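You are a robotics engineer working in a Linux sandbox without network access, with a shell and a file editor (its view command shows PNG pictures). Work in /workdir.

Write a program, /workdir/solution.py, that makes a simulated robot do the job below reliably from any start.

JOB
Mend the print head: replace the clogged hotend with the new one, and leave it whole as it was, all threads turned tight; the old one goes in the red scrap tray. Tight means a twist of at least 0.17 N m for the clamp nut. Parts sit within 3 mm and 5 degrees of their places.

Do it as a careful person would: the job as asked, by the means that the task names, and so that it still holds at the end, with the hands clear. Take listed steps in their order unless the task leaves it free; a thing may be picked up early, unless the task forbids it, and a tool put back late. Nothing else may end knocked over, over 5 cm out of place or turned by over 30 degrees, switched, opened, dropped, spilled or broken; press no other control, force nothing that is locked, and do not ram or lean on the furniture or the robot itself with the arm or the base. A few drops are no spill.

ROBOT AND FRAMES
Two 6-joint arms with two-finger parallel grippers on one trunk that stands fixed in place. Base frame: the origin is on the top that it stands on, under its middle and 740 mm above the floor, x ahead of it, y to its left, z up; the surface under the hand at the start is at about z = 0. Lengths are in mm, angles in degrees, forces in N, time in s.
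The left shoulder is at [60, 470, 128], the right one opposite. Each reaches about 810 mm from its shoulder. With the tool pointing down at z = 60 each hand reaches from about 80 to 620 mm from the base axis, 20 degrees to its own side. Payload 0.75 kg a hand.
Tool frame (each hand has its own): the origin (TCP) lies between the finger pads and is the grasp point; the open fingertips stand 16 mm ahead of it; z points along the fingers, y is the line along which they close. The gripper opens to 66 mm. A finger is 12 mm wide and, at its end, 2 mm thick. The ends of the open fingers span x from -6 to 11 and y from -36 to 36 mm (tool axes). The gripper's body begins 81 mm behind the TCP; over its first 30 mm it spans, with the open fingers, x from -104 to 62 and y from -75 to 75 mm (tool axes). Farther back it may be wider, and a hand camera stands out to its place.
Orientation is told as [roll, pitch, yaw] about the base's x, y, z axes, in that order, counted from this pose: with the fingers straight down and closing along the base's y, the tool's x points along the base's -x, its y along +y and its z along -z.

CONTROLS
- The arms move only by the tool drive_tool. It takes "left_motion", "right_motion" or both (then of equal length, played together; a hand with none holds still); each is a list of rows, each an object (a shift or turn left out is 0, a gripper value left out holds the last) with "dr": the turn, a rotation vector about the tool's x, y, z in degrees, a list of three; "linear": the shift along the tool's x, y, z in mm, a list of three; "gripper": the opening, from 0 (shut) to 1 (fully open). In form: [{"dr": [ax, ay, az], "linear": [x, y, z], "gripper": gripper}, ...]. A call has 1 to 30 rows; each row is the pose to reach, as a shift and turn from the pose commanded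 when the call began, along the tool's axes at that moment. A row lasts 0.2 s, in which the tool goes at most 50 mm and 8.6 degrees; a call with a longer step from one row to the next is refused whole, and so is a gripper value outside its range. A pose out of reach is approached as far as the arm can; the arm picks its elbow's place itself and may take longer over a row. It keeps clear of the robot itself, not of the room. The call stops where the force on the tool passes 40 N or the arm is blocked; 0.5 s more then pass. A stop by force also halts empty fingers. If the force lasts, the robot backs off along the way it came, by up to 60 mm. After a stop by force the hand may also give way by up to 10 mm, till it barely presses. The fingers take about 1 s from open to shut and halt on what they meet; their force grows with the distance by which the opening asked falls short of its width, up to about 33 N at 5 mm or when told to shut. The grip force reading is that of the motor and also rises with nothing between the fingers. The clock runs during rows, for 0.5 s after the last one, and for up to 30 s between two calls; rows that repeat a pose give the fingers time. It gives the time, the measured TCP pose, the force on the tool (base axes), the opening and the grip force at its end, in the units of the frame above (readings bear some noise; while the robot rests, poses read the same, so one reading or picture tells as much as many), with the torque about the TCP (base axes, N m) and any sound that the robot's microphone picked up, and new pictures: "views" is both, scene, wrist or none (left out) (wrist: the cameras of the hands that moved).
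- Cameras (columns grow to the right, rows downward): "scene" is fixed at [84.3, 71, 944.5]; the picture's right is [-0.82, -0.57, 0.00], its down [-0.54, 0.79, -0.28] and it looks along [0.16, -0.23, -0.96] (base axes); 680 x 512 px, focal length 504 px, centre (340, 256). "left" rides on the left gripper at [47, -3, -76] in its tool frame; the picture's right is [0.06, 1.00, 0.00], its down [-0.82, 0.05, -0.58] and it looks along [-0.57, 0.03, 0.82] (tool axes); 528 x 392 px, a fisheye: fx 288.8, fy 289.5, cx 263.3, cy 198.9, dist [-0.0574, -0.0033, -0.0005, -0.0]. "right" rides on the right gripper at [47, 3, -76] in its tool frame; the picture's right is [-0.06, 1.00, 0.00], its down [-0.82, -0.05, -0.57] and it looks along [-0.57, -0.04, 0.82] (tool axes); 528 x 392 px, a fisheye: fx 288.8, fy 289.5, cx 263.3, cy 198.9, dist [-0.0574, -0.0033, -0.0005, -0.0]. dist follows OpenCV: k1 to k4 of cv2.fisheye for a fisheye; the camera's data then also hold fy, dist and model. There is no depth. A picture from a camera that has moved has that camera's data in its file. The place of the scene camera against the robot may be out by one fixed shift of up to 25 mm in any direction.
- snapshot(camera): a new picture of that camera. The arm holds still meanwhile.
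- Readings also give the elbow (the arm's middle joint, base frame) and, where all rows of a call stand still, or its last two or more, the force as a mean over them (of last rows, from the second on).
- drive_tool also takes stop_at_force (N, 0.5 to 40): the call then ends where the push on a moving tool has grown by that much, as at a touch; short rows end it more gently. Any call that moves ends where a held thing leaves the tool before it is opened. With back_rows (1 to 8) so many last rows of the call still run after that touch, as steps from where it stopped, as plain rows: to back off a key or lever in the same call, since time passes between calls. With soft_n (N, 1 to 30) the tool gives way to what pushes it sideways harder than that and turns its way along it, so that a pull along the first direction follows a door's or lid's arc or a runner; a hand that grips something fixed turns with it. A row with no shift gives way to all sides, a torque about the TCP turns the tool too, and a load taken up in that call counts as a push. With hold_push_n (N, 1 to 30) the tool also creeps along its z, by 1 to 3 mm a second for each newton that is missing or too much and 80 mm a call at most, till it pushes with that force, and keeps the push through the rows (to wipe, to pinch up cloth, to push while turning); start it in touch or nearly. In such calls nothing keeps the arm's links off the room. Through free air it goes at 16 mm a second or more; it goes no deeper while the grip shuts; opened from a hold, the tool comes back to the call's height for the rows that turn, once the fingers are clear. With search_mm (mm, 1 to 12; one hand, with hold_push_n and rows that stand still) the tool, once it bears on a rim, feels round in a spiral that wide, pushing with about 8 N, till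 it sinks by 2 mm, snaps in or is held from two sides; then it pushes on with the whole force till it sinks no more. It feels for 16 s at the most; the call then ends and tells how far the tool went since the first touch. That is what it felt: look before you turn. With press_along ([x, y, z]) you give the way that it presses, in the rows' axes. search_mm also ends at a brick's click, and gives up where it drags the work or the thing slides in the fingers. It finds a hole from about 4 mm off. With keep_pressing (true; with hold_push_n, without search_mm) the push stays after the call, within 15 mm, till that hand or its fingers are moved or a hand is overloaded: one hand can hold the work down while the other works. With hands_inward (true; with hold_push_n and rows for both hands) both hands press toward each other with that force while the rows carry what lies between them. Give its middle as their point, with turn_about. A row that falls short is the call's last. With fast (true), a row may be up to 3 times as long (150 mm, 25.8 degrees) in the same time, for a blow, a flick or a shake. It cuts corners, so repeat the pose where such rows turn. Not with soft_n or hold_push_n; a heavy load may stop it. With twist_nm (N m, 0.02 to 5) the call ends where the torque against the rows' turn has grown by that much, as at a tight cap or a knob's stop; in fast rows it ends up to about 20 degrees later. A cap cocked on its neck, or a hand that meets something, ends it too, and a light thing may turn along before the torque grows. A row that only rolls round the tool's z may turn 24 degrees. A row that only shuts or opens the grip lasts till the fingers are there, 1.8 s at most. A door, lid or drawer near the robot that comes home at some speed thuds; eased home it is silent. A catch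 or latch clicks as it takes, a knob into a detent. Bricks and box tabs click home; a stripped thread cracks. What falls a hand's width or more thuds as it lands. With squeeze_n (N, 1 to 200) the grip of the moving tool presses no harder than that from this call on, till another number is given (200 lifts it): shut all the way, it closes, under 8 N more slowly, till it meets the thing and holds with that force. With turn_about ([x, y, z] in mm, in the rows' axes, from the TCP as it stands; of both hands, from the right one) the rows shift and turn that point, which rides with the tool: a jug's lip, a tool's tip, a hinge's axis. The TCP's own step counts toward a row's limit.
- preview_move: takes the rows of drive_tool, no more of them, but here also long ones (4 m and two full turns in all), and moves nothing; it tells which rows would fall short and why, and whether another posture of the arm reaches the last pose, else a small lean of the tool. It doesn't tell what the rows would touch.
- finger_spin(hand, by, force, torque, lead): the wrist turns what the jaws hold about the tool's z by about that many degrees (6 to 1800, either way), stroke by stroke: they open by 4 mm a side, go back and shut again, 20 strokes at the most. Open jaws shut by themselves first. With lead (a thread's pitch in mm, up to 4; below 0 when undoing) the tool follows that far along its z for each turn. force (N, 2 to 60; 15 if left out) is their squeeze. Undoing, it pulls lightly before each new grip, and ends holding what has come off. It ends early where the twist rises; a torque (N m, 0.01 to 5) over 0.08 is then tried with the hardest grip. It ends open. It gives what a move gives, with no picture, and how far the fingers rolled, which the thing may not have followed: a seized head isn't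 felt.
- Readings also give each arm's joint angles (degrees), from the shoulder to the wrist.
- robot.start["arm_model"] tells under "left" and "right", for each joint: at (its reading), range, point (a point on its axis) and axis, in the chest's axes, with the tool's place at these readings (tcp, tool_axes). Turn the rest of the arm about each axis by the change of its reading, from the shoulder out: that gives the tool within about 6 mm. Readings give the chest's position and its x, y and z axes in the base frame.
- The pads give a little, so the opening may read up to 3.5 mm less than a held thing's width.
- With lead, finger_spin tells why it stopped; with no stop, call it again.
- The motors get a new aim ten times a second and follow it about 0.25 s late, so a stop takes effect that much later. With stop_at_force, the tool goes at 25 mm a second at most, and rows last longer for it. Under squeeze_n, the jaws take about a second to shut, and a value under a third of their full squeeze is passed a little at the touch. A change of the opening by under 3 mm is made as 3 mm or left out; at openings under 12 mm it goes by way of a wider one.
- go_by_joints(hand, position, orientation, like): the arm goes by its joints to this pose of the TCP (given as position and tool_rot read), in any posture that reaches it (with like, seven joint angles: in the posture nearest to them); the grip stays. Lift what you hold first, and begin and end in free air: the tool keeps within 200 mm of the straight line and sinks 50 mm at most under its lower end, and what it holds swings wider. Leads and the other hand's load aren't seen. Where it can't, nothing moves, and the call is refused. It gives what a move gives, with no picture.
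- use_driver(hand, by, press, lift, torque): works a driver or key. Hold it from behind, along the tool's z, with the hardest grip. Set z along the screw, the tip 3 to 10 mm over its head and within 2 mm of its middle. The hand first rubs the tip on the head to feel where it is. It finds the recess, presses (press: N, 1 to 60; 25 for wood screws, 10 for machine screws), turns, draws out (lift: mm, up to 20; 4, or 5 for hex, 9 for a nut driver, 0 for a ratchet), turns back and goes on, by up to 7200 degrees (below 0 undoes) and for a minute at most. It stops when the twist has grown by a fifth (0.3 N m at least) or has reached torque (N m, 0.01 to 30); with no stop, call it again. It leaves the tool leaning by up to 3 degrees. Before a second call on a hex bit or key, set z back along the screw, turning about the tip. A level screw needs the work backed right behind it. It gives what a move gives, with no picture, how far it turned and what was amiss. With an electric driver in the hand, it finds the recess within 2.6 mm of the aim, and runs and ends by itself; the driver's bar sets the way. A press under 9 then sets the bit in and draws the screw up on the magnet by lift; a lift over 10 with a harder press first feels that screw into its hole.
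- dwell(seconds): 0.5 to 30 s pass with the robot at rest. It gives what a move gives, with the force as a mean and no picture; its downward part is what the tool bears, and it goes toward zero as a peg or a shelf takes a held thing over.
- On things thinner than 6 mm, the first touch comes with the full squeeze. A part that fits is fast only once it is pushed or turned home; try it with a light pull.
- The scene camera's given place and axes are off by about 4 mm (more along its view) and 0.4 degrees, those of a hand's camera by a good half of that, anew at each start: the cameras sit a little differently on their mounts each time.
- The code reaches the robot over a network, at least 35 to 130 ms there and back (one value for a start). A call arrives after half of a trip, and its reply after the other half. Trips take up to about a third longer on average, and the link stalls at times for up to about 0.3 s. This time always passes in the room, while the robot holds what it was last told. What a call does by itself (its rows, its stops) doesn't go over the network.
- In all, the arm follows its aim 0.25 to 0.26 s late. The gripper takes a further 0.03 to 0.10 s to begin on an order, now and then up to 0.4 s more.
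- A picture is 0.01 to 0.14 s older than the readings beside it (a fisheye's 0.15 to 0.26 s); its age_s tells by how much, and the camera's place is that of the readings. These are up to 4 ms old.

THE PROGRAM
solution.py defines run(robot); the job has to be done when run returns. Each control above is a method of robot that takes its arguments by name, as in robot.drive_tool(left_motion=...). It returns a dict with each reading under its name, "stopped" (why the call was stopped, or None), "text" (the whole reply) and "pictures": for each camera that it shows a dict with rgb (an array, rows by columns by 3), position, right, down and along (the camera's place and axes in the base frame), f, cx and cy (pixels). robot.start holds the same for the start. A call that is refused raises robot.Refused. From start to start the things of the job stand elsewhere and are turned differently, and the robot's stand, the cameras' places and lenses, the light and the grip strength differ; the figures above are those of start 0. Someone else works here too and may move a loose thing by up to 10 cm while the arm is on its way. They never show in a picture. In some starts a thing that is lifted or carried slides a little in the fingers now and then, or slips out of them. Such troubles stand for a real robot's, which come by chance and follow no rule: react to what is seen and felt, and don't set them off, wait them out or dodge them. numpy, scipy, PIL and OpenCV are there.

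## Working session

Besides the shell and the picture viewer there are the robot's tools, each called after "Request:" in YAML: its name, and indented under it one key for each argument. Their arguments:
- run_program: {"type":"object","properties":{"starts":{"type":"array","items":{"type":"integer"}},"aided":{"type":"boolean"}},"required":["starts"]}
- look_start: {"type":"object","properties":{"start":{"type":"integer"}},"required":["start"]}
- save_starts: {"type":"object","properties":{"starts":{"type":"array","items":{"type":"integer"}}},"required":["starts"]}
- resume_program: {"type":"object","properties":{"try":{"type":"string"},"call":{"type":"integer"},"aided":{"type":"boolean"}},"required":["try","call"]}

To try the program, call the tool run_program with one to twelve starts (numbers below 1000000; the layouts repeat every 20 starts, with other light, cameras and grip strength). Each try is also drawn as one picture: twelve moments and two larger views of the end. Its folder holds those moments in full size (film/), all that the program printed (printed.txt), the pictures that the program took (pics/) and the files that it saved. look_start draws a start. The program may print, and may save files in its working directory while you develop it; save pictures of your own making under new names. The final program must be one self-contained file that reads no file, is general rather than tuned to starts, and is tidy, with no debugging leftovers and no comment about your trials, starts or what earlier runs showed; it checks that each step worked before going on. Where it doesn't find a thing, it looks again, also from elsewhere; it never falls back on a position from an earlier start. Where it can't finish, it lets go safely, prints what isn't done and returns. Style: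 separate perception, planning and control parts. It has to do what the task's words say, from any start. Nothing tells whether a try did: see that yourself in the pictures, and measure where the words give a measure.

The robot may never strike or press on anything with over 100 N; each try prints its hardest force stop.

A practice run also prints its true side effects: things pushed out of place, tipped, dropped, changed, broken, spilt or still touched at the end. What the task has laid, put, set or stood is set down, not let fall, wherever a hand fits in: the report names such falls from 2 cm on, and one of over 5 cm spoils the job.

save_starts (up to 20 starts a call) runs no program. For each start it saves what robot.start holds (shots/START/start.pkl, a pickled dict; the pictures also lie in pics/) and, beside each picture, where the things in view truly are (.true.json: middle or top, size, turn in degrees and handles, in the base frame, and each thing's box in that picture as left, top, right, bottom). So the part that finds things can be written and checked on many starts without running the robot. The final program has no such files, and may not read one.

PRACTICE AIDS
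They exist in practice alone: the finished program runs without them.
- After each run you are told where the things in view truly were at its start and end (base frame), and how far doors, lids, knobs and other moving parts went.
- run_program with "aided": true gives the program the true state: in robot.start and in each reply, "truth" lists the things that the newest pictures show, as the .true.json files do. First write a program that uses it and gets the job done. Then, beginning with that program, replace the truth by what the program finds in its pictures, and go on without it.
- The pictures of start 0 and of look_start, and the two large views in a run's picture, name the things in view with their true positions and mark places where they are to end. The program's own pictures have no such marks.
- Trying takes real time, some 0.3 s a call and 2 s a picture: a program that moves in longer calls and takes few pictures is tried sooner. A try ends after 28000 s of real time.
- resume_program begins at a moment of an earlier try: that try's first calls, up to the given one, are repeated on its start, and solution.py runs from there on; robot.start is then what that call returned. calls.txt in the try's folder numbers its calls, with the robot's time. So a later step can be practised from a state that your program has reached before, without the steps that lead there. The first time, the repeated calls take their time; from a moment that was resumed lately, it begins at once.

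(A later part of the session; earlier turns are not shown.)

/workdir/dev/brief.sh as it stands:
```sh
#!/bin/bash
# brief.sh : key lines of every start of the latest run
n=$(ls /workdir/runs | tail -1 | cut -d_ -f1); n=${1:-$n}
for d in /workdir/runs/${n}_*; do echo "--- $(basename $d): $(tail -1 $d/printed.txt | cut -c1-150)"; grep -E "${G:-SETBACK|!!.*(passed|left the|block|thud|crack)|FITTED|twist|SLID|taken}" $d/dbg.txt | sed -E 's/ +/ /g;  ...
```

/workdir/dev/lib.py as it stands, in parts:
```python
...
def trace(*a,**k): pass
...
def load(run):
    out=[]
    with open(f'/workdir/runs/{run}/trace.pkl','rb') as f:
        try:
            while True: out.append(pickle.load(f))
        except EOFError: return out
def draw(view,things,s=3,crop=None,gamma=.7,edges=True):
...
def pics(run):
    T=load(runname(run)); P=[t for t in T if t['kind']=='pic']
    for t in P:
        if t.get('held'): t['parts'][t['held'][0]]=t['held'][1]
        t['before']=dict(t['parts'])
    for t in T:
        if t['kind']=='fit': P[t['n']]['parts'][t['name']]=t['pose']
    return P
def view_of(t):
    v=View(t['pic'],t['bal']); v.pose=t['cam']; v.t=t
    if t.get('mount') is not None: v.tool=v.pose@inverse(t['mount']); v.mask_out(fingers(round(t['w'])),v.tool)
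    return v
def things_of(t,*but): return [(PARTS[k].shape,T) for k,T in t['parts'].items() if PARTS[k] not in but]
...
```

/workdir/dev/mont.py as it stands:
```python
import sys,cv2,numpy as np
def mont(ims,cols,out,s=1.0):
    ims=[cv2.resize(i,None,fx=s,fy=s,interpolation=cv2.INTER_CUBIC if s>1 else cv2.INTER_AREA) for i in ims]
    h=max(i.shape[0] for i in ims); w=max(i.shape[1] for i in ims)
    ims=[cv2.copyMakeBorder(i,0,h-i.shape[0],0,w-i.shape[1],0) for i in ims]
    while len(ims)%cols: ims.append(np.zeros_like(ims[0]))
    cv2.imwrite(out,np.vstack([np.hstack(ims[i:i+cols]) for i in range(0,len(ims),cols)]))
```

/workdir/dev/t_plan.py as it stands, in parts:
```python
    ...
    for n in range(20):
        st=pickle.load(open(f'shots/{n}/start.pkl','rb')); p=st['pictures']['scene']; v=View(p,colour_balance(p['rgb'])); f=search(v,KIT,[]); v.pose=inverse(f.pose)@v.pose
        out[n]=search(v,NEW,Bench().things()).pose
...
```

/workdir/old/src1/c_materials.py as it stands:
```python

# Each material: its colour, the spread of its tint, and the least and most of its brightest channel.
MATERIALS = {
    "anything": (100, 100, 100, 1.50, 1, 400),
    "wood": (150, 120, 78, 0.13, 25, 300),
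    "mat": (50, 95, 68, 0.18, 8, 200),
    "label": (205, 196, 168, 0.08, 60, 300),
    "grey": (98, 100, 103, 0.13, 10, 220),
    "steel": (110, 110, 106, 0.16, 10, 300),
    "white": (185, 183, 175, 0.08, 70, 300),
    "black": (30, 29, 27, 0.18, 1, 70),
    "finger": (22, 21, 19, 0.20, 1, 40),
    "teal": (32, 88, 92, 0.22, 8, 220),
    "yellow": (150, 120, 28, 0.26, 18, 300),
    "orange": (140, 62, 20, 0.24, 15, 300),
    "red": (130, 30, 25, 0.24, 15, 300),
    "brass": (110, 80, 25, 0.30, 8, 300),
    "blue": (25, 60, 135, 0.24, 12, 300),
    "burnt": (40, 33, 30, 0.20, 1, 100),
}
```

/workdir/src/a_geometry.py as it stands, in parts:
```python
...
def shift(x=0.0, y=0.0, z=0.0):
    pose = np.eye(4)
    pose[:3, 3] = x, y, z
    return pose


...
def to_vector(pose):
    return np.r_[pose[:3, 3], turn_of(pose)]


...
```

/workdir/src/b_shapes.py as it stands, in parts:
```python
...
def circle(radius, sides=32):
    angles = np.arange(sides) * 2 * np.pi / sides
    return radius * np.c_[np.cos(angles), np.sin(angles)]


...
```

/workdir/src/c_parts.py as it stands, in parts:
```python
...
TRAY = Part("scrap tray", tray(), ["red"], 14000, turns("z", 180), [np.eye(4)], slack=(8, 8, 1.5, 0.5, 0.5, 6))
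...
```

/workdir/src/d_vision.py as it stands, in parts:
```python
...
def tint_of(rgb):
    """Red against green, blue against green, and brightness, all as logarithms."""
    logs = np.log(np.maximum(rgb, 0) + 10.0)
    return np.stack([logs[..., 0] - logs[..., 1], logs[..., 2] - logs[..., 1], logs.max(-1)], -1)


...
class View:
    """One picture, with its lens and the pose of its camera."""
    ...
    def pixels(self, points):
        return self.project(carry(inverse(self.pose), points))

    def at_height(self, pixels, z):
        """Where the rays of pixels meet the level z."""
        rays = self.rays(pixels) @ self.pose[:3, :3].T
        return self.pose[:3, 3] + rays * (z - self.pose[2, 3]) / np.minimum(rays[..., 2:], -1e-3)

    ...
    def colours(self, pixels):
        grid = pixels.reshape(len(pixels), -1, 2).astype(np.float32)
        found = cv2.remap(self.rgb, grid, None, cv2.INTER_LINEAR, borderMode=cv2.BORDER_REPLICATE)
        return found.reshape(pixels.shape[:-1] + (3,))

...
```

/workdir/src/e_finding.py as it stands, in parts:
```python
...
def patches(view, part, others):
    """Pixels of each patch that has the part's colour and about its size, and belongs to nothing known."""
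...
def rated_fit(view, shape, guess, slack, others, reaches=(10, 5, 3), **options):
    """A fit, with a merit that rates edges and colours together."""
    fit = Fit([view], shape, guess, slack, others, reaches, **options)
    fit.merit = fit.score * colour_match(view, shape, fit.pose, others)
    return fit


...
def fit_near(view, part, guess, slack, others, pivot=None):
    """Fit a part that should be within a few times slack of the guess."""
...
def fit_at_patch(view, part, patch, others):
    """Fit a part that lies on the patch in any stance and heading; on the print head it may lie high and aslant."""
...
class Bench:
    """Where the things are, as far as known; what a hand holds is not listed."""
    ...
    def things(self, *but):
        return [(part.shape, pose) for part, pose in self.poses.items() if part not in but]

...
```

```bash
cd /workdir && W=170 G='SETBACK|!!.*(passed|left the|block|thud|crack)|SLID|taken|NOT SPOT|reach new' dev/brief.sh | grep -v "out of the left"; cat /tmp/p1.txt | sed -E 's/ +/ /g' | cut -c1-170; python3 - <<'E'
import pickle,glob,numpy as np
np.set_printoptions(precision=0,suppress=True,linewidth=200)
for side in ('left','right'):
    A=np.array([np.r_[s[side+'_joint angles'],s[side+'_position'],s[side+'_tool_rot']] for s in (pickle.load(open(f,'rb')) for f in glob.glob('shots/*/start.pkl'))])
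    print(side,A.min(0),A.max(0))
s=pickle.load(open('runs/030_start43/trace.pkl','rb'))['start']
print({k:v for k,v in s.items() if 'joint' in k or 'position' in k or 'rot' in k}, s['arm_model']['left']['range'])
E
```

```text
--- 030_start29: The print head is mended.
 NOT SPOTTED scrap tray
 NOT SPOTTED scrap tray
 NOT SPOTTED scrap tray
 SLID None 0.28 [0.07 -0.06 0.23 2.94 0.63 10.62]
 NOT SPOTTED scrap tray
SETBACK the scrap tray is not where it was seen
 NOT SPOTTED scrap tray
 NOT SPOTTED clamp nut
reach new hotend left [-49.01 221.82 33.1 -10.29 -3.08 56.56] to [5. 73.86 33.76 -16. 0. 0.]
reach new hotend right [6.63 65.41 30.25 5.53 -5.77 -0.89] to [-18.07 2.33 41.97 -11.99 -4.98 0.52]
 SLID None 0.59 [-0.74 -0.28 0.62 -3.78 2.19 -15.64]
!! 572.40 None stopped in row 2 (right hand): the held thing left the tool; the commanded pose is now the measured one
SETBACK the right arm was stopped: stopped in row 2 (right hand): the held thing left the tool; the commanded pose is now the measured one
 NOT SPOTTED scrap tray
 NOT SPOTTED clamp nut
 SLID 0.33 0.37 [-0.36 0.76 0.57 0.19 -1.13 16.29]
 NOT SPOTTED scrap tray
--- 030_start32: The print head is mended.
reach new hotend left [-92.95 158.05 24.41 -3.9 -3.76 89.44] to [34.65 86.06 32.66 -13.6 -32.84 131.69]
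reach new hotend right [-13.83 85.86 29.5 -6.94 -5.41 0.29] to [-18.07 -1.56 42.11 7.99 -4.99 -0.35]
reach new hotend right [-19.95 -1.17 42.29 8. -18.86 2.14] to [-20.05 0. 42.4 0. -15. 0.]
--- 030_start40: The print head is mended.
reach new hotend right [-112.84 128.33 22.15 -1.19 2.08 72.1] to [-1. 80. 31.3 0. 0. 180.]
reach new hotend right [-225.76 132.44 14.3 7.51 5.59 83.76] to [99. -244.31 33.09 0. 37.42 176.07]
SETBACK the right hand met something
reach new hotend right [-214.32 125.67 18.35 6.66 -1. 85.82] to [-1. 78.47 31.19 -0. -12.56 179.56]
SETBACK there is no clear way for the hand
reach new hotend right [-214.5 125.74 18.18 4.2 -0.29 85.82] to [-1. 78.47 31.19 -0. -12.56 179.56]
SETBACK there is no clear way for the hand
reach new hotend right [-214.64 125.92 18.07 2.41 0.33 85.79] to [-1. 78.47 31.19 -0. -12.56 179.56]
SETBACK there is no clear way for the hand
reach new hotend right [-215.24 124.25 22.73 1.45 3.44 85.46] to [-1. 78.47 31.19 -0. -12.56 179.56]
reach new hotend right [7.44 83.71 30.41 -4.66 -4.76 0.23] to [-18.07 -1.56 42.11 7.99 -4.99 -0.35]
--- 030_start43: Not done: take off the fan shroud, take off the clamp nut, take off the hotend clamp, scrap the clogged hotend, fit the new hotend, fit the hotend cla
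--- 030_start50: The print head is mended.
reach new hotend right [-38.69 176.18 33.8 4.28 -22.37 155.81] to [-18.33 3.92 44.66 -15.99 -4.97 0.7]
SETBACK the right hand met something
reach new hotend right [-40.19 172.03 31.1 0.62 -29.7 153.72] to [-18.33 3.92 44.66 -15.99 -4.97 0.7]
--- 030_start59: The print head is mended.
 SLID 0.51 0.61 [-0.54 2.31 0.19 0.78 0.02 0.78]
reach new hotend right [-151.39 143.4 24.37 16.94 11.8 93.87] to [-18.33 -3.92 44.66 15.99 -4.97 -0.7]
 SLID 0.23 0.36 [0.03 1.26 1.31 18.05 0.26 1.5]
 SLID 0.52 0.62 [0.05 1.26 0.03 -0.62 0.22 -2.9]
--- 030_start74: The print head is mended.
reach new hotend right [-14.16 200.65 30.76 6.07 -2.75 4.25] to [-18.07 -1.56 42.11 7.99 -4.99 -0.35]
--- 030_start95: The print head is mended.
reach new hotend right [0.13 198.88 35.35 21.93 -7.73 125.59] to [-20.83 -1. 45.26 3.98 -14.99 -0.52]
5 L5 clamp nut at [ 81. -51. 21.] yaw 159 stance [ 0. 90. 0.] NO MOVE 16s
8 L8 hotend clamp at [ 119. -112. 23.] yaw 173 stance [ 0. 180. 0.] | r 15/15 [ 30. 100.] 180 | l 0/0 [ 30. 100.] 180 | l 0/0 [ 30. 100.] 180 | l 0/0 [ 30. 100.] 180 | l 
19 L19 hotend clamp at [ 68. -145. 23.] yaw -0 stance [ 0. 180. 0.] NO MOVE 35s
28 L8 hotend clamp at [127. -99. 23.] yaw -23 stance [ 0. 180. 0.] | r 15/15 [ 30. 100.] 180 | l 0/0 [ 30. 100.] 180 | l 0/0 [ 30. 100.] 180 | l 0/0 [ 30. 100.] 180 | l 0
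32 L12 hotend clamp at [ 137. -178. 16.] yaw 74 stance [ 0. 90. 0.] NO MOVE 32s
34 L14 clamp nut at [ 43. -93. 21.] yaw -37 stance [ 0. 90. 0.] NO MOVE 17s
36 L16 clamp nut at [-49. -51. 23.] yaw 1 stance [ 0. 180. 0.] NO MOVE 24s
40 L0 hotend clamp at [ 138. -158. 16.] yaw -105 stance [ 0. 90. 0.] NO MOVE 27s
41 L1 hotend clamp at [ 103. -258. 23.] yaw 110 stance [ 0. 180. 0.] | r 15/15 [ 30. 100.] 180 | l 0/0 [ 30. 100.] 180 | l 0/0 [ 30. 100.] 180 | l 0/0 [ 30. 100.] 180 | l
52 L12 hotend clamp at [ 109. -150. 23.] yaw -52 stance [ 0. 180. 0.] | r 15/15 [ 30. 100.] 180 | l 0/0 [ 30. 100.] 180 | l 0/0 [ 30. 100.] 180 | l 0/0 [ 30. 100.] 180 | 
57 L17 clamp nut at [ -71. -110. 23.] yaw 7 stance [ 0. 180. 0.] NO MOVE 23s
left [ -0.  -4.   0.  12.  -0.  85.  -0. 279.  -4. 203.  -0.   0.  -0.] [ 64.  50.   0.  99.   0. 120.  64. 397. 471. 301.   1.   1.   0.]
right [  -3.  -19.    0.   67.   -0.   90.   -3.  274. -483.  224.   -1.    0.   -0.] [  51.   13.    0.  100.    0.  112.   51.  424. -147.  340.    0.    1.    0.]
{'left_position': [288.3, -3.3, 223.3], 'left_tool_rot': [0.8, 0.4, -0.3], 'left_joint angles': [64.3, 47.5, 0.0, 15.5, 0.0, 117.9, 63.9], 'right_position': [305.5, -320.5, 342.2], 'right_tool_rot': [-0.3, 0.7, 0.1], 'right_joint angles': [31.2, -9.3, 0.0, 78.1, 0.2, 112.0, 31.2], 'chest position': [0.0, 0.0, 128.0]} [[-175.0, 175.0], [-104.0, 70.0], [0.0, 0.0], [2.0, 178.0], [-175.0, 175.0], [-105.0, 126.0], [-175.0, 175.0]]
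```

```bash
cd /workdir && grep -n -B3 -A1 "NOT SPOTTED" runs/030_start29/dbg.txt | sed -E 's/ +/ /g' | cut -c1-150 | head -60; cat dev/show.py; cat dev/t_search.py
```

```text
10- merits []
11- merits []
12- merits []
13: NOT SPOTTED scrap tray
14- merits [0.61 0.62 0.61]
--
33- merits []
34- merits []
35- merits []
36: NOT SPOTTED scrap tray
37- look right 4 t 37.10 0.59 412.26 [-0.05 0.27 0.18 0.11 0.11 0.05]
--
40- merits []
41- merits []
42- merits []
43: NOT SPOTTED scrap tray
44- look right 5 t 40.50 0.60 251.56 [ 0.52 -0.41 -0.99 0.39 0.4 0.15]
--
243- merits [0.25]
244- merits [0.25]
245- merits []
246: NOT SPOTTED scrap tray
247-SETBACK the scrap tray is not where it was seen
--
263- merits []
264- merits []
265- merits []
266: NOT SPOTTED scrap tray
267- merits [0.61 0.61 0.61 0.61 0.61 0.61 0.61 0.6 0.6 ]
--
278- merits []
279- merits []
280- merits []
281: NOT SPOTTED clamp nut
282-state 4 t 381.70
--
432- merits []
433- merits []
434- merits []
435: NOT SPOTTED scrap tray
436- merits [0.55 0.55 0.55 0.55 0.56 0.56 0.55]
--
443- merits []
444- merits []
445- merits []
446: NOT SPOTTED clamp nut
447- merits [0.58 0.19 0.58 0.58 0.22 0.58 0.22 0.06 0.22 0.58]
--
839- merits []
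840- merits []
841- merits []
842: NOT SPOTTED scrap tray
exec(open('/workdir/dev/lib.py').read())
P=pics(sys.argv[1]); s=float(os.environ.get('S',1.5)); ims=[]
for a in sys.argv[2:]:
    t=P[int(a)]; v=view_of(t); c=os.environ.get('C'); z=os.environ.get('Z')
    crop=eval(c) if c else (carry(v.tool,(0,0,22)),int(z)) if z else None
    im=draw(v,things_of(t),s=s,crop=crop,edges=os.environ.get('E','1')=='1'); cv2.putText(im,a,(5,20),0,.7,(0,255,255),2); ims.append(im)
mont(ims,int(os.environ.get('N',2)),'/workdir/view/a.png')
exec(open('/workdir/dev/lib.py').read())
run=sys.argv[1]; P=pics(run)
for i in map(int,sys.argv[2:]):
    t=P[i]; v=view_of(t); s=f'{i} {t["side"]} z {v.pose[2,3]:.0f}:'
    for part in (OLD,NEW,CLAMP,NUT,SHROUD):
        if t.get('held') and t['held'][0]==part.name: continue
        oth=things_of(t,part); true=t['parts'].get(part.name); t0=time.time()
        sh=share_in_view(v,part.shape,true,oth) if true is not None else 0
        fs=[f for f in (fit_at_patch(v,part,px,oth) for px in patches(v,part,oth)) if f]
        s+=f' | {part.name[:5]}{part.name[-3:]} vis {sh:.1f} '+' '.join(f'{f.merit:.2f}'+('T' if true is not None and norm(f.pose[:3,3]-true[:3,3])<6 else 'F(%d,%d,%d)'%tuple(f.pose[:3,3])) for f in fs)+f' {time.time()-t0:.0f}s'
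    print(s,flush=True)
```

```bash
cd /workdir && cat src/c_materials.py src/d_vision.py
```

```text
# =============================================================================
# The things of the job
# =============================================================================

# Each material: its tint (see tint_of) under sheen and at its deepest, the spread about that
# stretch of tints, and the least and the most of its brightest channel.
MATERIALS = {
    "anything": (0.00, 0.00, 0.01, 0.00, 1.50, 1, 400),
    "wood": (0.11, -0.23, 0.19, -0.36, 0.09, 25, 300),
    "mat": (-0.25, -0.15, -0.50, -0.21, 0.09, 8, 200),
    "label": (0.04, -0.12, 0.05, -0.16, 0.07, 60, 300),
    "grey": (-0.02, 0.03, 0.04, -0.07, 0.11, 10, 220),
    "steel": (0.00, 0.00, 0.06, -0.12, 0.20, 10, 300),
    "white": (0.00, -0.02, 0.02, -0.07, 0.08, 70, 300),
    "black": (0.00, 0.00, 0.06, -0.10, 0.16, 1, 90),
    "shadow": (0.00, 0.00, 0.20, -0.25, 0.20, 1, 30),
    "finger": (0.00, 0.00, 0.08, -0.12, 0.18, 1, 75),
    "burnt": (0.05, -0.03, 0.16, -0.12, 0.18, 1, 100),
    "teal": (-0.32, 0.00, -0.95, 0.08, 0.12, 8, 220),
    "yellow": (0.14, -0.58, 0.19, -1.35, 0.13, 18, 300),
    "orange": (0.44, -0.28, 0.74, -0.80, 0.16, 15, 300),
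    "bore": (0.20, -0.10, 0.70, -0.60, 0.22, 1, 60),
    "red": (0.65, -0.06, 1.25, -0.22, 0.19, 15, 300),
    "brass": (0.15, -0.40, 0.28, -0.90, 0.22, 8, 300),
    "blue": (-0.18, 0.36, -0.65, 0.64, 0.15, 12, 300),
}

# =============================================================================
# Perception: pictures, colours, and fitting shapes to edges
# =============================================================================

MATERIAL_NAMES = list(MATERIALS)
MATERIAL_TABLE = np.array(list(MATERIALS.values()), float)
ANYTHING = MATERIAL_NAMES.index("anything")


def tint_of(rgb):
    """Red against green, blue against green, and brightness, all as logarithms."""
    logs = np.log(np.maximum(rgb, 0) + 10.0)
    return np.stack([logs[..., 0] - logs[..., 1], logs[..., 2] - logs[..., 1], logs.max(-1)], -1)


def likeness(rgb, material):
    """How well colours go with materials (0 to 1), whatever shade lies on them."""
    table, tint = MATERIAL_TABLE[material], tint_of(rgb)
    from_pale, stretch = tint[..., :2] - table[..., :2], table[..., 2:4] - table[..., :2]
    depth = np.clip((from_pale * stretch).sum(-1) / (stretch ** 2).sum(-1), 0, 1)
    shade = tint[..., 2] - np.clip(tint[..., 2], np.log(table[..., 5] + 10), np.log(table[..., 6] + 10))
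    off = (norm(from_pale - depth[..., None] * stretch) / table[..., 4]) ** 2 + (shade / 0.35) ** 2
    return 1 / (1 + off / 3) ** 2


class View:
    """One picture, with its lens and the pose of its camera."""

    def __init__(self, picture, balance=(1.0, 1.0, 1.0)):
        self.rgb = picture["rgb"].astype(np.float32) * np.float32(balance)
        self.focal = np.array([picture["f"], picture.get("fy", picture["f"])])
        self.centre = np.array([picture["cx"], picture["cy"]])
        self.dist = picture.get("dist") if picture.get("model") == "fisheye" else None
        self.told = shift(*picture["position"])
        axes = np.c_[picture["right"], picture["down"], picture["along"]]
        self.told[:3, :3] = Rotation.from_matrix(axes).as_matrix()
        self.pose = self.told.copy()
        self.clear = np.ones(self.rgb.shape[:2], bool)

    def _stretch(self, angle):
        return 1 + sum(k * angle ** (2 * i + 2) for i, k in enumerate(self.dist))

    def project(self, local):
        """Pixels of points given in the camera's frame."""
        if self.dist is None:
            return local[..., :2] / np.maximum(local[..., 2:], 1e-6) * self.focal + self.centre
        radius = np.maximum(norm(local[..., :2]), 1e-9)
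        angle = np.arctan2(radius, local[..., 2])
        return local[..., :2] * (angle * self._stretch(angle) / radius)[..., None] * self.focal + self.centre

    def rays(self, pixels):
        """Unit rays of pixels, in the camera's frame."""
        flat = (np.asarray(pixels, float) - self.centre) / self.focal
        if self.dist is None:
            return unit(np.concatenate([flat, np.ones_like(flat[..., :1])], -1))
        radius = angle = np.maximum(norm(flat), 1e-9)
        for _ in range(7):
            angle = radius / self._stretch(angle)
        return np.concatenate([flat * (np.sin(angle) / radius)[..., None], np.cos(angle)[..., None]], -1)

    def pixels(self, points):
        return self.project(carry(inverse(self.pose), points))

    def at_height(self, pixels, z):
        """Where the rays of pixels meet the level z."""
        rays = self.rays(pixels) @ self.pose[:3, :3].T
        return self.pose[:3, 3] + rays * (z - self.pose[2, 3]) / np.minimum(rays[..., 2:], -1e-3)

    def shows(self, pixels, margin=4):
        rows, columns = self.clear.shape
        u, v = pixels[..., 0], pixels[..., 1]
        inside = (u > margin) & (u < columns - 1 - margin) & (v > margin) & (v < rows - 1 - margin)
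        if self.dist is not None:
            inside &= norm((pixels - self.centre) / self.focal) < 0.92
        return inside & self.clear[np.clip(v, 0, rows - 1).astype(int), np.clip(u, 0, columns - 1).astype(int)]

    def mask_out(self, shape, pose):
        """Leave aside the pixels that this shape covers."""
        covered = np.zeros(self.clear.shape, np.uint8)
        for solid in shape.solids:
            points = np.linspace(solid.corners[:, None], solid.corners[None], 7).reshape(-1, 3)
            outline = cv2.convexHull(self.pixels(carry(pose, points)).round().astype(np.int32))
            cv2.fillConvexPoly(covered, outline, 1)
        self.clear &= cv2.dilate(covered, np.ones((5, 5), np.uint8)) == 0

    def colours(self, pixels):
        grid = pixels.reshape(len(pixels), -1, 2).astype(np.float32)
        found = cv2.remap(self.rgb, grid, None, cv2.INTER_LINEAR, borderMode=cv2.BORDER_REPLICATE)
        return found.reshape(pixels.shape[:-1] + (3,))

    def cast(self, pixels, things):
        """Distance, material and normal of what each pixel should show of things, as (shape, pose)."""
        rays = self.rays(pixels)
        distance = np.full(len(rays), np.inf)
        material, normal = np.full(len(rays), ANYTHING), np.zeros((len(rays), 3))
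        for shape, pose in things:
            camera = inverse(pose) @ self.pose
            origin, local = camera[:3, 3], rays @ camera[:3, :3].T
            for solid in shape.solids:
                toward = solid.middle - origin
                near = np.flatnonzero(toward @ toward - (local @ toward) ** 2 < solid.radius ** 2)
                if len(near):
                    reach, entered = solid.hit(origin, local[near])
                    nearer = reach < distance[near]
                    near = near[nearer]
                    distance[near], normal[near] = reach[nearer], solid.normals[entered[nearer]] @ pose[:3, :3].T
                    material[near] = MATERIAL_NAMES.index(solid.material)
        return distance, material, normal


class Edges:
    """A shape's visible edge points in one view, each with the picture's edges that it may belong to."""

    STEP = 0.5

    def __init__(self, view, shape, pose, others, reach):
        self.view = view
        local = inverse(view.pose) @ pose
        if reach <= 3 and view.focal[0] / norm(local[:3, 3]) > 1.5:
            shape = shape.detailed
        facing = np.einsum("nij,nj->ni", shape.sides, inverse(local)[:3, 3] - shape.points) > 0
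        index = np.flatnonzero((facing[:, 0] != facing[:, 1]) | (shape.sharp & facing[:, 0]))
        points = carry(local, shape.points[index])
        pixels = view.project(points)
        keep = view.shows(pixels) & (points[:, 2] > 5)
        index, points, pixels = index[keep], points[keep], pixels[keep]
        things = [(shape, pose)] + list(others)
        keep = view.cast(pixels, things)[0] > norm(points) - 0.6
        index, points, pixels = index[keep], points[keep], pixels[keep]
        along = view.project(points + 0.1 * shape.tangents[index] @ local[:3, :3].T) - pixels
        self.index, self.points, self.pixels = index, shape.points[index], pixels
        self.across = unit(along) @ np.array([[0.0, 1.0], [-1.0, 0.0]])
        if not len(index):
            self.weights, self.places, self.merits = np.zeros(0), np.zeros((0, 1)), np.zeros((0, 1))
            return
        beside = pixels + np.array([-2.2, -0.5, 0.5, 2.2])[:, None, None] * self.across
        _, material, normal = (np.split(found, 4) for found in view.cast(beside.reshape(-1, 2), things))
        alone = np.where((material[0] == material[1]) & (material[2] == material[3]), 1.0, 0.25)
        distinct = np.where(material[1] != material[2], 1.0, np.where(norm(normal[1] - normal[2]) > 0.5, 0.3, 0.02))
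        self.weights = shape.weights[index] * np.minimum(norm(along) * 5, 1.0) * alone * distinct
        self._search(unit(along), material[1], material[2], reach)

    def _search(self, along, before, after, reach):
        """Find the steps in colour across each edge point and rate them."""
        steps = np.arange(-reach - 3, reach + 3.01, self.STEP)
        lines = (self.pixels[:, None, None] + steps[:, None, None] * self.across[:, None, None]
                 + np.array([-1.5, -0.5, 0.5, 1.5])[:, None] * along[:, None, None])
        profile = self.view.colours(lines).mean(2)
        smooth = gaussian_filter1d(profile, 1.0, axis=1)
        slope = norm(gaussian_filter1d(profile, 1.2, axis=1, order=1))
        left, middle, right = slope[:, 3:-5], slope[:, 4:-4], slope[:, 5:-3]
        peak = (middle > left) & (middle >= right)
        places = steps[4:-4] + self.STEP * np.clip((right - left) / (4 * middle - 2 * left - 2 * right + 1e-6), -1, 1)
        contrast = middle / np.sqrt(smooth[:, 4:-4].mean(-1) + 25)
        match = likeness(smooth[:, :-8], before[:, None]) * likeness(smooth[:, 8:], after[:, None])
        merits = peak * contrast ** 2 / (contrast ** 2 + 0.3 ** 2) * (0.03 + 0.97 * np.sqrt(match))
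        merits *= self.view.shows(lines[:, 4:-4, 1], 1)
        best = np.argsort(-merits, 1)[:, :5]
        self.places, self.merits = np.take_along_axis(places, best, 1), np.take_along_axis(merits, best, 1)

    def moved(self, pose):
        """How far each point lies across its edge from where it was sampled, with the shape at this pose."""
        return ((self.view.pixels(carry(pose, self.points)) - self.pixels) * self.across).sum(1)

    def pulls(self, moved, blur):
        """Each point's distance to its likeliest edge, and how much that counts."""
        misses = self.places - moved[:, None]
        votes = self.merits / (1 + (misses / blur) ** 2) ** 2
        best = np.arange(len(votes)), votes.argmax(1)
        return misses[best], votes[best] * self.weights


class Fit:
    """The pose at which a shape's edges lie best on those of the views.

    slack is how far the pose may be from the guess, along and about the axes of the pivot.
    score is the share of the expected edges that were found, support their number, and
    spread the covariance that is left along and about the pivot's axes.
    """

    def __init__(self, views, shape, guess, slack, others=(), reaches=(10, 4), pivot=None, start=None):
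        pivot = guess if pivot is None else pivot
        mount = inverse(pivot) @ guess
        prior = np.diag(1 / np.square(np.asarray(slack, float)))
        state = np.zeros(6) if start is None else to_vector(inverse(pivot) @ start @ inverse(mount))

        def posed(vector):
            return pivot @ to_pose(vector) @ mount

        def moved(vector):
            return [edges.moved(posed(vector)) for edges in self.edges]

        for reach in reaches:
            self.edges = [Edges(view, shape, posed(state), others, reach) for view in views]
            rates = np.stack([np.concatenate(moved(state + 0.01 * axis)) for axis in np.eye(6)], 1) / 0.01
            for blur in np.geomspace(reach, 1.5, 8):
                pulls = [edges.pulls(offsets, blur) for edges, offsets in zip(self.edges, moved(state))]
                misses, votes = map(np.concatenate, zip(*pulls))
                weighted = rates.T * votes / blur ** 2
                sureness = weighted @ rates + prior
                state = state + np.linalg.solve(sureness, weighted @ misses - prior @ state)
        self.pose, self.state, self.misses, self.votes = posed(state), state, misses, votes
        self.support = votes.sum()
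        self.score = self.support / (sum(edges.weights.sum() for edges in self.edges) + 3)
        self.spread = np.linalg.inv(sureness)
```

```bash
cd /workdir && python3 - <<'E'
exec(open('dev/lib.py').read())
P=pics('030_start29'); idx=[i for i,t in enumerate(P) if t.get('mount') is None]; print(idx)
ims=[]
for i in [idx[0],idx[1],3,5,idx[1]-1]:
    t=P[i]; v=view_of(t); px=v.pixels(np.array([[-10,-190,13],[-40,-160,13],[20,-220,13],[100,0,9],[100,-200,9.]])); c=v.colours(px)
    print(i,t['bal'],c.round().tolist(),tint_of(c)[:,:2].round(2).tolist())
    ims.append(cv2.resize(np.clip(v.rgb[...,::-1],0,255).astype(np.uint8),(600,450)))
mont(ims,3,'view/a.png')
E
```

```text
[0, 41, 69, 116]
0 [1.07 1.   0.97] [[175.0, 70.0, 64.0], [165.0, 57.0, 49.0], [168.0, 79.0, 73.0], [181.0, 152.0, 107.0], [167.0, 136.0, 92.0]] [[0.8299999833106995, -0.09000000357627869], [0.9700000286102295, -0.11999999731779099], [0.6899999976158142, -0.07000000029802322], [0.1599999964237213, -0.33000001311302185], [0.1899999976158142, -0.36000001430511475]]
41 [1.07 1.   0.97] [[172.0, 70.0, 63.0], [166.0, 58.0, 50.0], [169.0, 79.0, 73.0], [181.0, 152.0, 107.0], [163.0, 133.0, 90.0]] [[0.8199999928474426, -0.10000000149011612], [0.949999988079071, -0.11999999731779099], [0.699999988079071, -0.07000000029802322], [0.1599999964237213, -0.33000001311302185], [0.1899999976158142, -0.36000001430511475]]
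3 [1.   1.   1.04] [[135.0, 37.0, 31.0], [91.0, 22.0, 16.0], [142.0, 41.0, 34.0], [132.0, 111.0, 77.0], [15.0, 13.0, 10.0]] [[1.1200000047683716, -0.14000000059604645], [1.1399999856948853, -0.20000000298023224], [1.0800000429153442, -0.1599999964237213], [0.1599999964237213, -0.33000001311302185], [0.10000000149011612, -0.11999999731779099]]
5 [1.   1.   1.04] [[117.0, 34.0, 27.0], [82.0, 19.0, 15.0], [141.0, 42.0, 36.0], [152.0, 129.0, 91.0], [12.0, 10.0, 7.0]] [[1.059999942779541, -0.1599999964237213], [1.1399999856948853, -0.17000000178813934], [1.0700000524520874, -0.11999999731779099], [0.15000000596046448, -0.3199999928474426], [0.10000000149011612, -0.1899999976158142]]
40 [1.   1.   1.04] [[157.0, 54.0, 50.0], [163.0, 62.0, 56.0], [145.0, 65.0, 62.0], [42.0, 40.0, 39.0], [30.0, 12.0, 8.0]] [[0.9599999785423279, -0.07000000029802322], [0.8700000047683716, -0.09000000357627869], [0.7200000286102295, -0.05000000074505806], [0.029999999329447746, -0.03999999910593033], [0.5899999737739563, -0.23999999463558197]]
```

View /workdir/view/a.png

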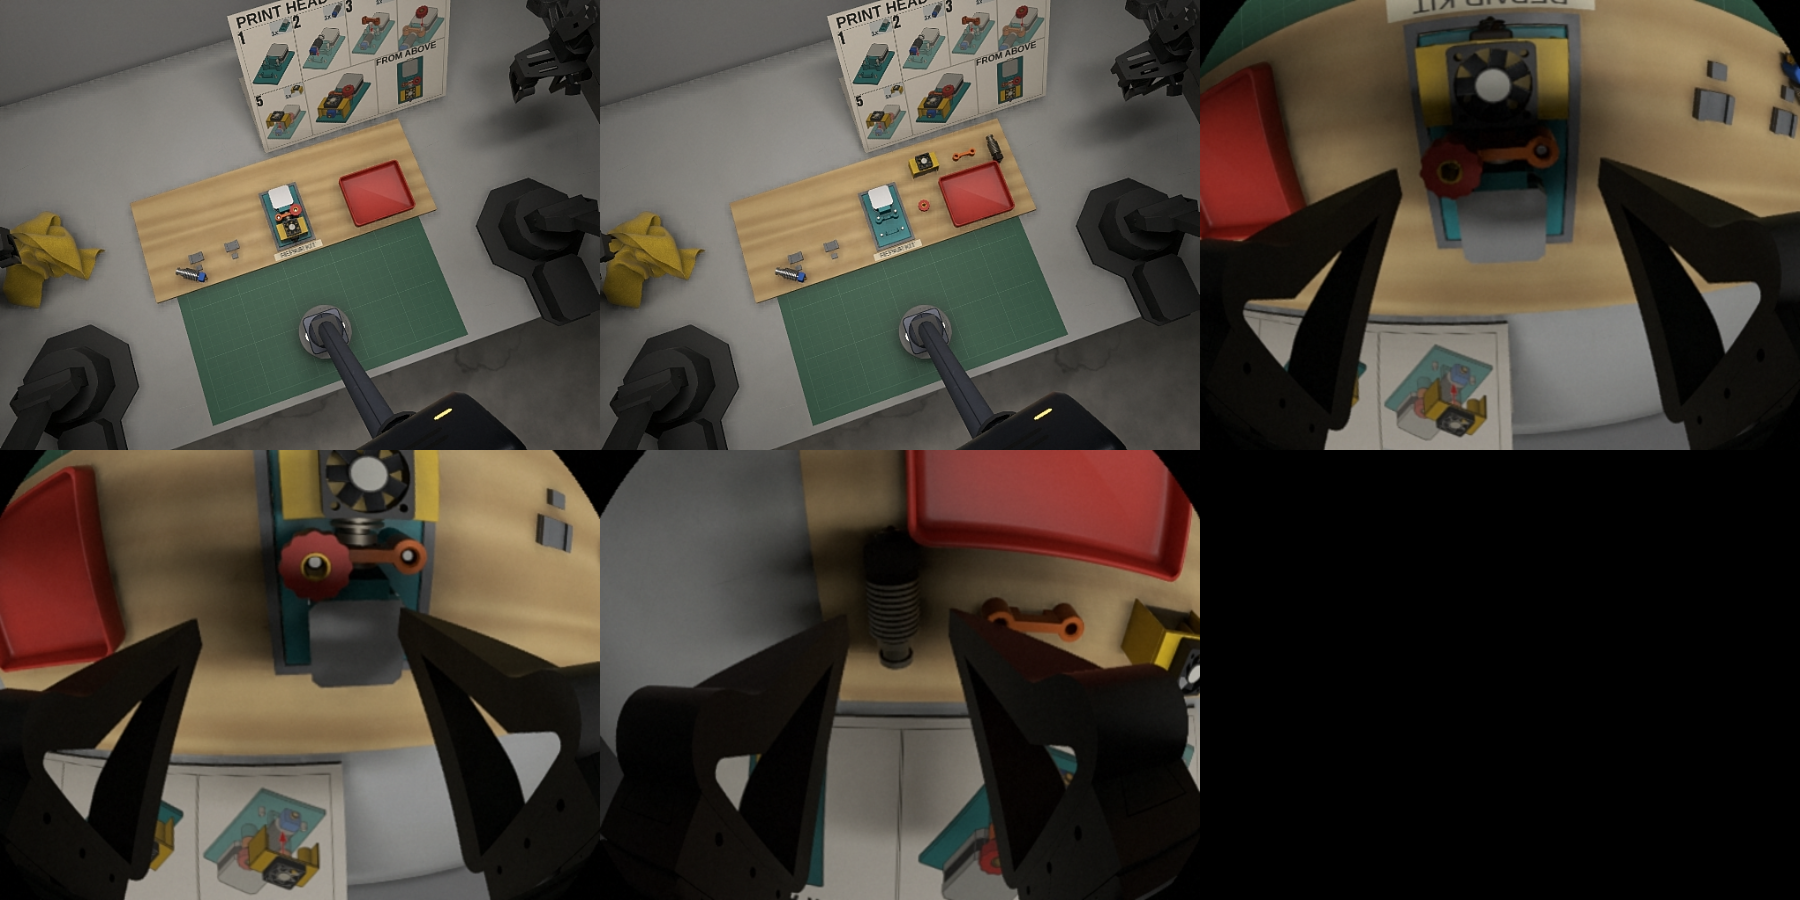

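```bash
cd /workdir && sed -n '1,14p;225,247p;255,282p' runs/030_start29/dbg.txt | sed -E 's/ +/ /g' | cut -c1-150 | tr '\n' ';'; python3 - <<'E'
exec(open('dev/lib.py').read())
P=pics('030_start29'); t=P[0]; v=view_of(t); B=Bench()
def dbg(*a): print(*a)
oth=B.things()
ps=patches(v,TRAY,oth); print([len(p) for p in ps],[v.at_height(p.mean(0),20) for p in ps])
f=fit_at_patch(v,TRAY,ps[0],oth); print(f and (to_vector(f.pose),f.score,f.merit))
g=fit_near(v,TRAY,shift(-10,-190,9.3),TRAY.slack,oth); print(g and (to_vector(g.pose),g.score,g.merit))
g=rated_fit(v,TRAY.shape,shift(-10,-190,9.3),TRAY.slack,oth); print(to_vector(g.pose),g.score,g.merit)
ims=[draw(v,[(TRAY.shape,x.pose)]+oth,s=5,crop=((-10,-160,10),(90,60))) for x in (f,g) if x]
for i in (36,37):
    t=P[i]; ims.append(cv2.resize(draw(view_of(t),things_of(t),s=2),ims[0].shape[1::-1]))
mont(ims,2,'view/a.png')
E
```

```text
 merits [0.15 0.08 0.53 0.58 0.58 0.58]; merits [0.59 0.6 0.58 0.58 0.59 0.59 0.58 0.58 0.6 ]; merits [0.58 0.6 ]; merits [0.6]; merits [0.6]; merits [0.6]; scene 0; merits [0. 0. 0. 0. 0. 0.]; merits []; merits []; merits []; merits []; NOT SPOTTED scrap tray; merits [0.61 0.62 0.61]; settle 1 [ 0.3 -0.79 0.72 0.51 0.11 0.11]; settle 1 [-0.38 0.1 0.57 0.11 0.11 -0.3 ]; closed clogged hotend 20.40 22.08; lift 6 [-0.32 -1.11 2.4 -0.2 -0. -0.02] [ 0.9 -0.2 -2.7]; lift 14 [-0.77 -2.72 11.39 -0.3 -0. -0.12] [-0.7 -0.2 -3.2]; lift 22 [-1.03 -2.61 19.81 -0.4 0.41 -0.01] [ 1. 0.7 -2.7]; look right 37 t 356.70 0.61 322.57 [-0.15 0.54 -0.39 0.24 0.29 -0.01]; merits [0.51 0.49 0.5 ]; merits [0.51 0.39 0.26 0.5 0.49 0.49 0.51 0.35 0.33 0.47 0.46]; load 0.51 295.32 [ 0.47 -0.28 -0.66 2.49 0.63 -0.02]; look right 38 t 360.50 0.53 126.01 [ 1.13 0.2 0.62 0.26 -0.18 0. ]; merits [0.48 0.48 0.48]; merits [0.48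 0.3 0.22 0.48 0.3 0.47 0.48 0.36 0.29 0.47 0.48]; load 0.48 297.13 [-0.03 -0.05 0.06 0.62 0.03 -0.13]; merits [0.09 0.05 0.06 0.09 0.09]; merits [0.25 0.25 0.25 0.25 0.25 0.25]; merits [0.25 0.1 0.18 0.15 0.11 0.25 0.25]; merits [0.25 0.25]; merits [0.25]; merits [0.25]; merits []; NOT SPOTTED scrap tray;SETBACK the scrap tray is not where it was seen; look right 40 t 378.60 no kit; merits [0.3 0.31 0.29 0.39 0.19 0.31 0.25 0.3 0.39]; spot clogged hotend 0.39 150.41 [ 70.46 -263.07 20.59 6.57 6.92 -1.3 ]; merits [0.65 0.65 0.65 0.65 0.65 0.65 0.65]; scene 41; merits [0. 0. 0. 0. 0.]; merits [0. 0. 0. 0. 0. 0.]; merits []; merits []; merits []; merits []; NOT SPOTTED scrap tray; merits [0.61 0.61 0.61 0.61 0.61 0.61 0.61 0.6 0.6 ]; spot new hotend 0.61 46.06 [-49.99 215.88 19.51 4.39 4.81 56.37]; merits [0.52 0.52 0.52 0.52 0.52 0.52 0.52]; spot fan shroud 0.52 69.25 [ 82.04 -108.31 9.74 -0.31 -0.56 0.08]; merits [0.38 0.38 0.38 0.38 0.39 0.38 0.38]; spot hotend clamp 0.39 25.11 [ 81.11 -199.22 9.19 0.51 -0.83 -0.25]; merits [0. 0. 0. 0. 0. 0. 0.]; merits [0. 0. 0.]; merits [0. 0. 0.]; merits [0. 0. 0.]; merits []; merits []; merits []; merits []; NOT SPOTTED clamp nut;state 4 t 381.70;[147] [array([  -9.26, -193.3 ,   20.  ])]
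      merits [0.64 0.64 0.64 0.64 0.64 0.64]
      merits [0.64 0.64 0.64 0.64 0.64 0.64 0.64]
      merits [0.64 0.64]
(array([ -10.86, -189.58,    9.13,    0.04,   -0.02,  179.98]), np.float64(0.7019324671573861), np.float64(0.6445658179631393))
      merits [0.64 0.64 0.64 0.64 0.64]
(array([ -10.88, -189.55,    9.25,    0.  ,    0.01,   -0.02]), np.float64(0.7004769110125615), np.float64(0.6391666209817313))
[ -10.88 -189.55    9.25    0.      0.01   -0.02] 0.699863111633615 0.6386065453120924
```

View /workdir/view/a.png

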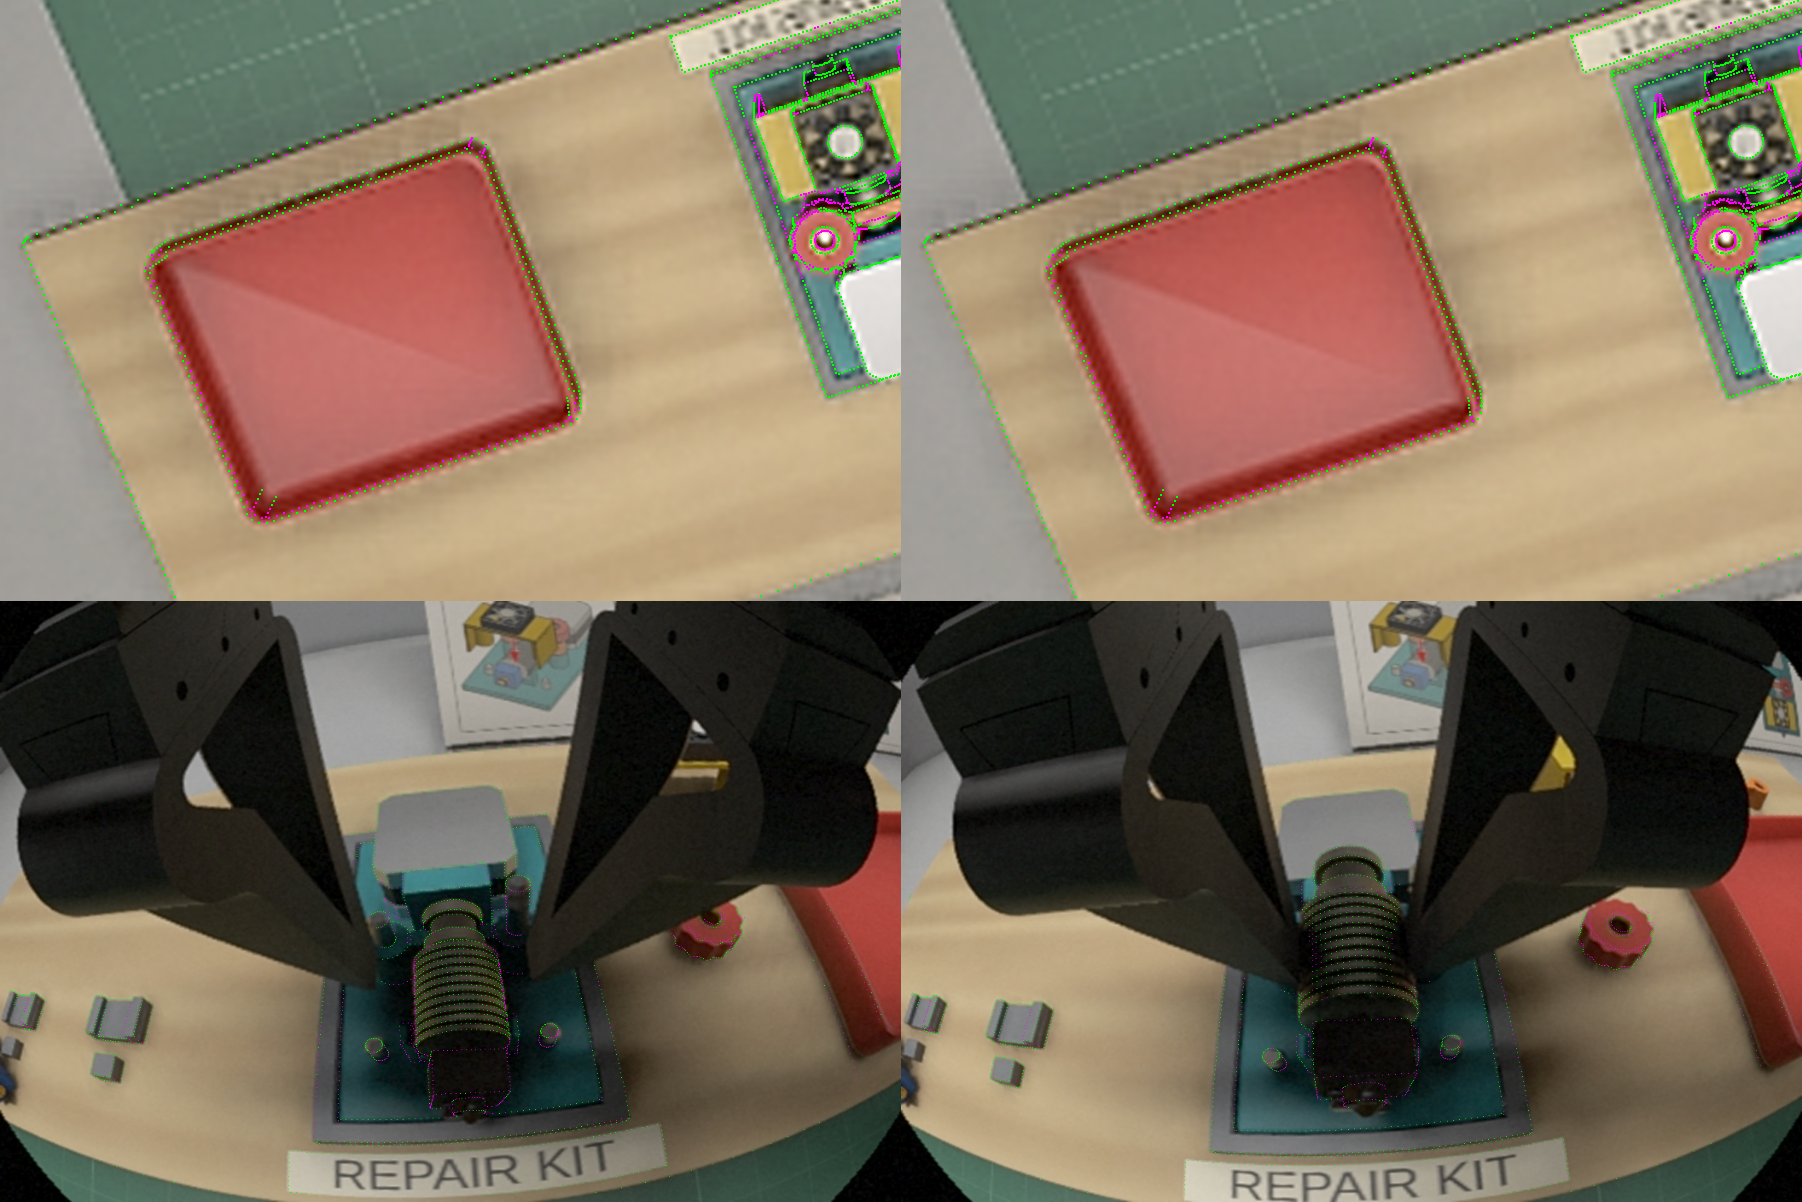

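```bash
cd /workdir && cat src/b_shapes.py | sed -n 1,75p; python3 - <<'E'
exec(open('dev/lib.py').read())
print(pics('030_start29')[0]['pic']['position'])
A=np.array([pickle.load(open(f,'rb'))['pictures']['scene']['position'] for f in _g.glob('shots/*/start.pkl')]); print(A.min(0),A.max(0))
E
```

```text
# =============================================================================
# Shapes: every thing is drawn as a few convex solids
# =============================================================================


class Solid:
    """A convex solid between two matching polygons."""

    def __init__(self, material, foot, top, smooth=False, outlined=True):
        foot, top = np.asarray(foot, float), np.asarray(top, float)
        self.material, self.smooth, self.outlined = material, smooth, outlined
        self.corners = np.vstack([foot, top])
        self.middle = self.corners.mean(0)
        self.radius = norm(self.corners - self.middle).max()
        foot_next, top_next = np.roll(foot, -1, 0), np.roll(top, -1, 0)
        normals = unit(np.vstack([np.cross(top_next - foot, top - foot_next),
                                  np.cross(foot, foot_next).sum(0), np.cross(top, top_next).sum(0)]))
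        anchors = np.vstack([(foot + foot_next + top + top_next) / 4, foot.mean(0), top.mean(0)])
        self.normals = normals * np.sign(((anchors - self.middle) * normals).sum(1))[:, None]
        self.offsets = (self.normals * anchors).sum(1)
        n = len(foot)
        side = np.arange(n)
        self.starts = np.vstack([foot, top, foot])
        self.ends = np.vstack([foot_next, top_next, top])
        self.faces = np.c_[np.r_[side, side, side], np.r_[[n] * n, [n + 1] * n, np.roll(side, 1)]]
        self.sharp = np.r_[[True] * (2 * n), [not smooth] * n]
        rings = [ring[::4] if smooth else np.vstack([ring, (ring + np.roll(ring, 1, 0)) / 2]) for ring in (foot, top)]
        self.skin = np.linspace(*rings, 6).reshape(-1, 3)

    def moved(self, pose):
        return Solid(self.material, *np.split(carry(pose, self.corners), 2), self.smooth, self.outlined)

    def hit(self, origin, rays):
        """How far each ray goes till it enters the solid, and by which face."""
        rate = rays @ self.normals.T
        rate[np.abs(rate) < 1e-9] = 1e-9
        reach = (self.offsets - self.normals @ origin) / rate
        entries = np.where(rate < 0, reach, -np.inf)
        entry = entries.max(1)
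        leave = np.where(rate > 0, reach, np.inf).min(1)
        return np.where((entry < leave) & (entry > 0), entry, np.inf), entries.argmax(1)


def slab(material, outline, z, **style):
    return Solid(material, *[[(x, y, level) for x, y in outline] for level in z], **style)


def oblong(x, y, cut=0.0):
    """A rectangle's outline; its corners may be cut off."""
    (x0, x1), (y0, y1) = x, y
    if not cut:
        return [(x0, y0), (x1, y0), (x1, y1), (x0, y1)]
    return [(x0, y0 + cut), (x0 + cut, y0), (x1 - cut, y0), (x1, y0 + cut),
            (x1, y1 - cut), (x1 - cut, y1), (x0 + cut, y1), (x0, y1 - cut)]


def box(material, x, y, z, cut=0.0, **style):
    return slab(material, oblong(x, y, cut), z, **style)


def circle(radius, sides=32):
    angles = np.arange(sides) * 2 * np.pi / sides
    return radius * np.c_[np.cos(angles), np.sin(angles)]


def post(material, middle, radius, z, **style):
    """An upright cylinder, or with two radii a cone."""
    ends = [[(x, y, level) for x, y in circle(r) + middle] for r, level in zip(np.broadcast_to(radius, 2), z)]
    return Solid(material, *ends, smooth=True, **style)


def rod(material, radius, x, **style):
    """A cylinder or cone along x."""
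    ends = [[(place, y, z) for y, z in circle(r)] for r, place in zip(np.broadcast_to(radius, 2), x)]
[-36.8  51.  991.7]
[-447.  -797.7  730.2] [ 143.9  471.3 1443.7]
```

```bash
cd /workdir && python3 - <<'E'
exec(open('dev/lib.py').read())
ims=[]
for n in (0,1,2,3,4,5,6,7,100,101,102,103):
    p=pickle.load(open(f'shots/{n}/start.pkl','rb'))['pictures']['scene']; v=View(p); im=p['rgb'][...,::-1].copy()
    for z in range(0,801,50):
        q=v.pixels(np.array([0,0,z])); cv2.circle(im,tuple(map(int,np.clip(q,-9999,9999))),3 if z%200 else 5,(0,255,255),-1)
    cv2.putText(im,f'{n} {np.round(p["position"])}',(5,25),0,.8,(0,255,255),2); ims.append(cv2.resize(im,(480,360)))
mont(ims,4,'view/a.png')
E
```

```text
(no output)
```

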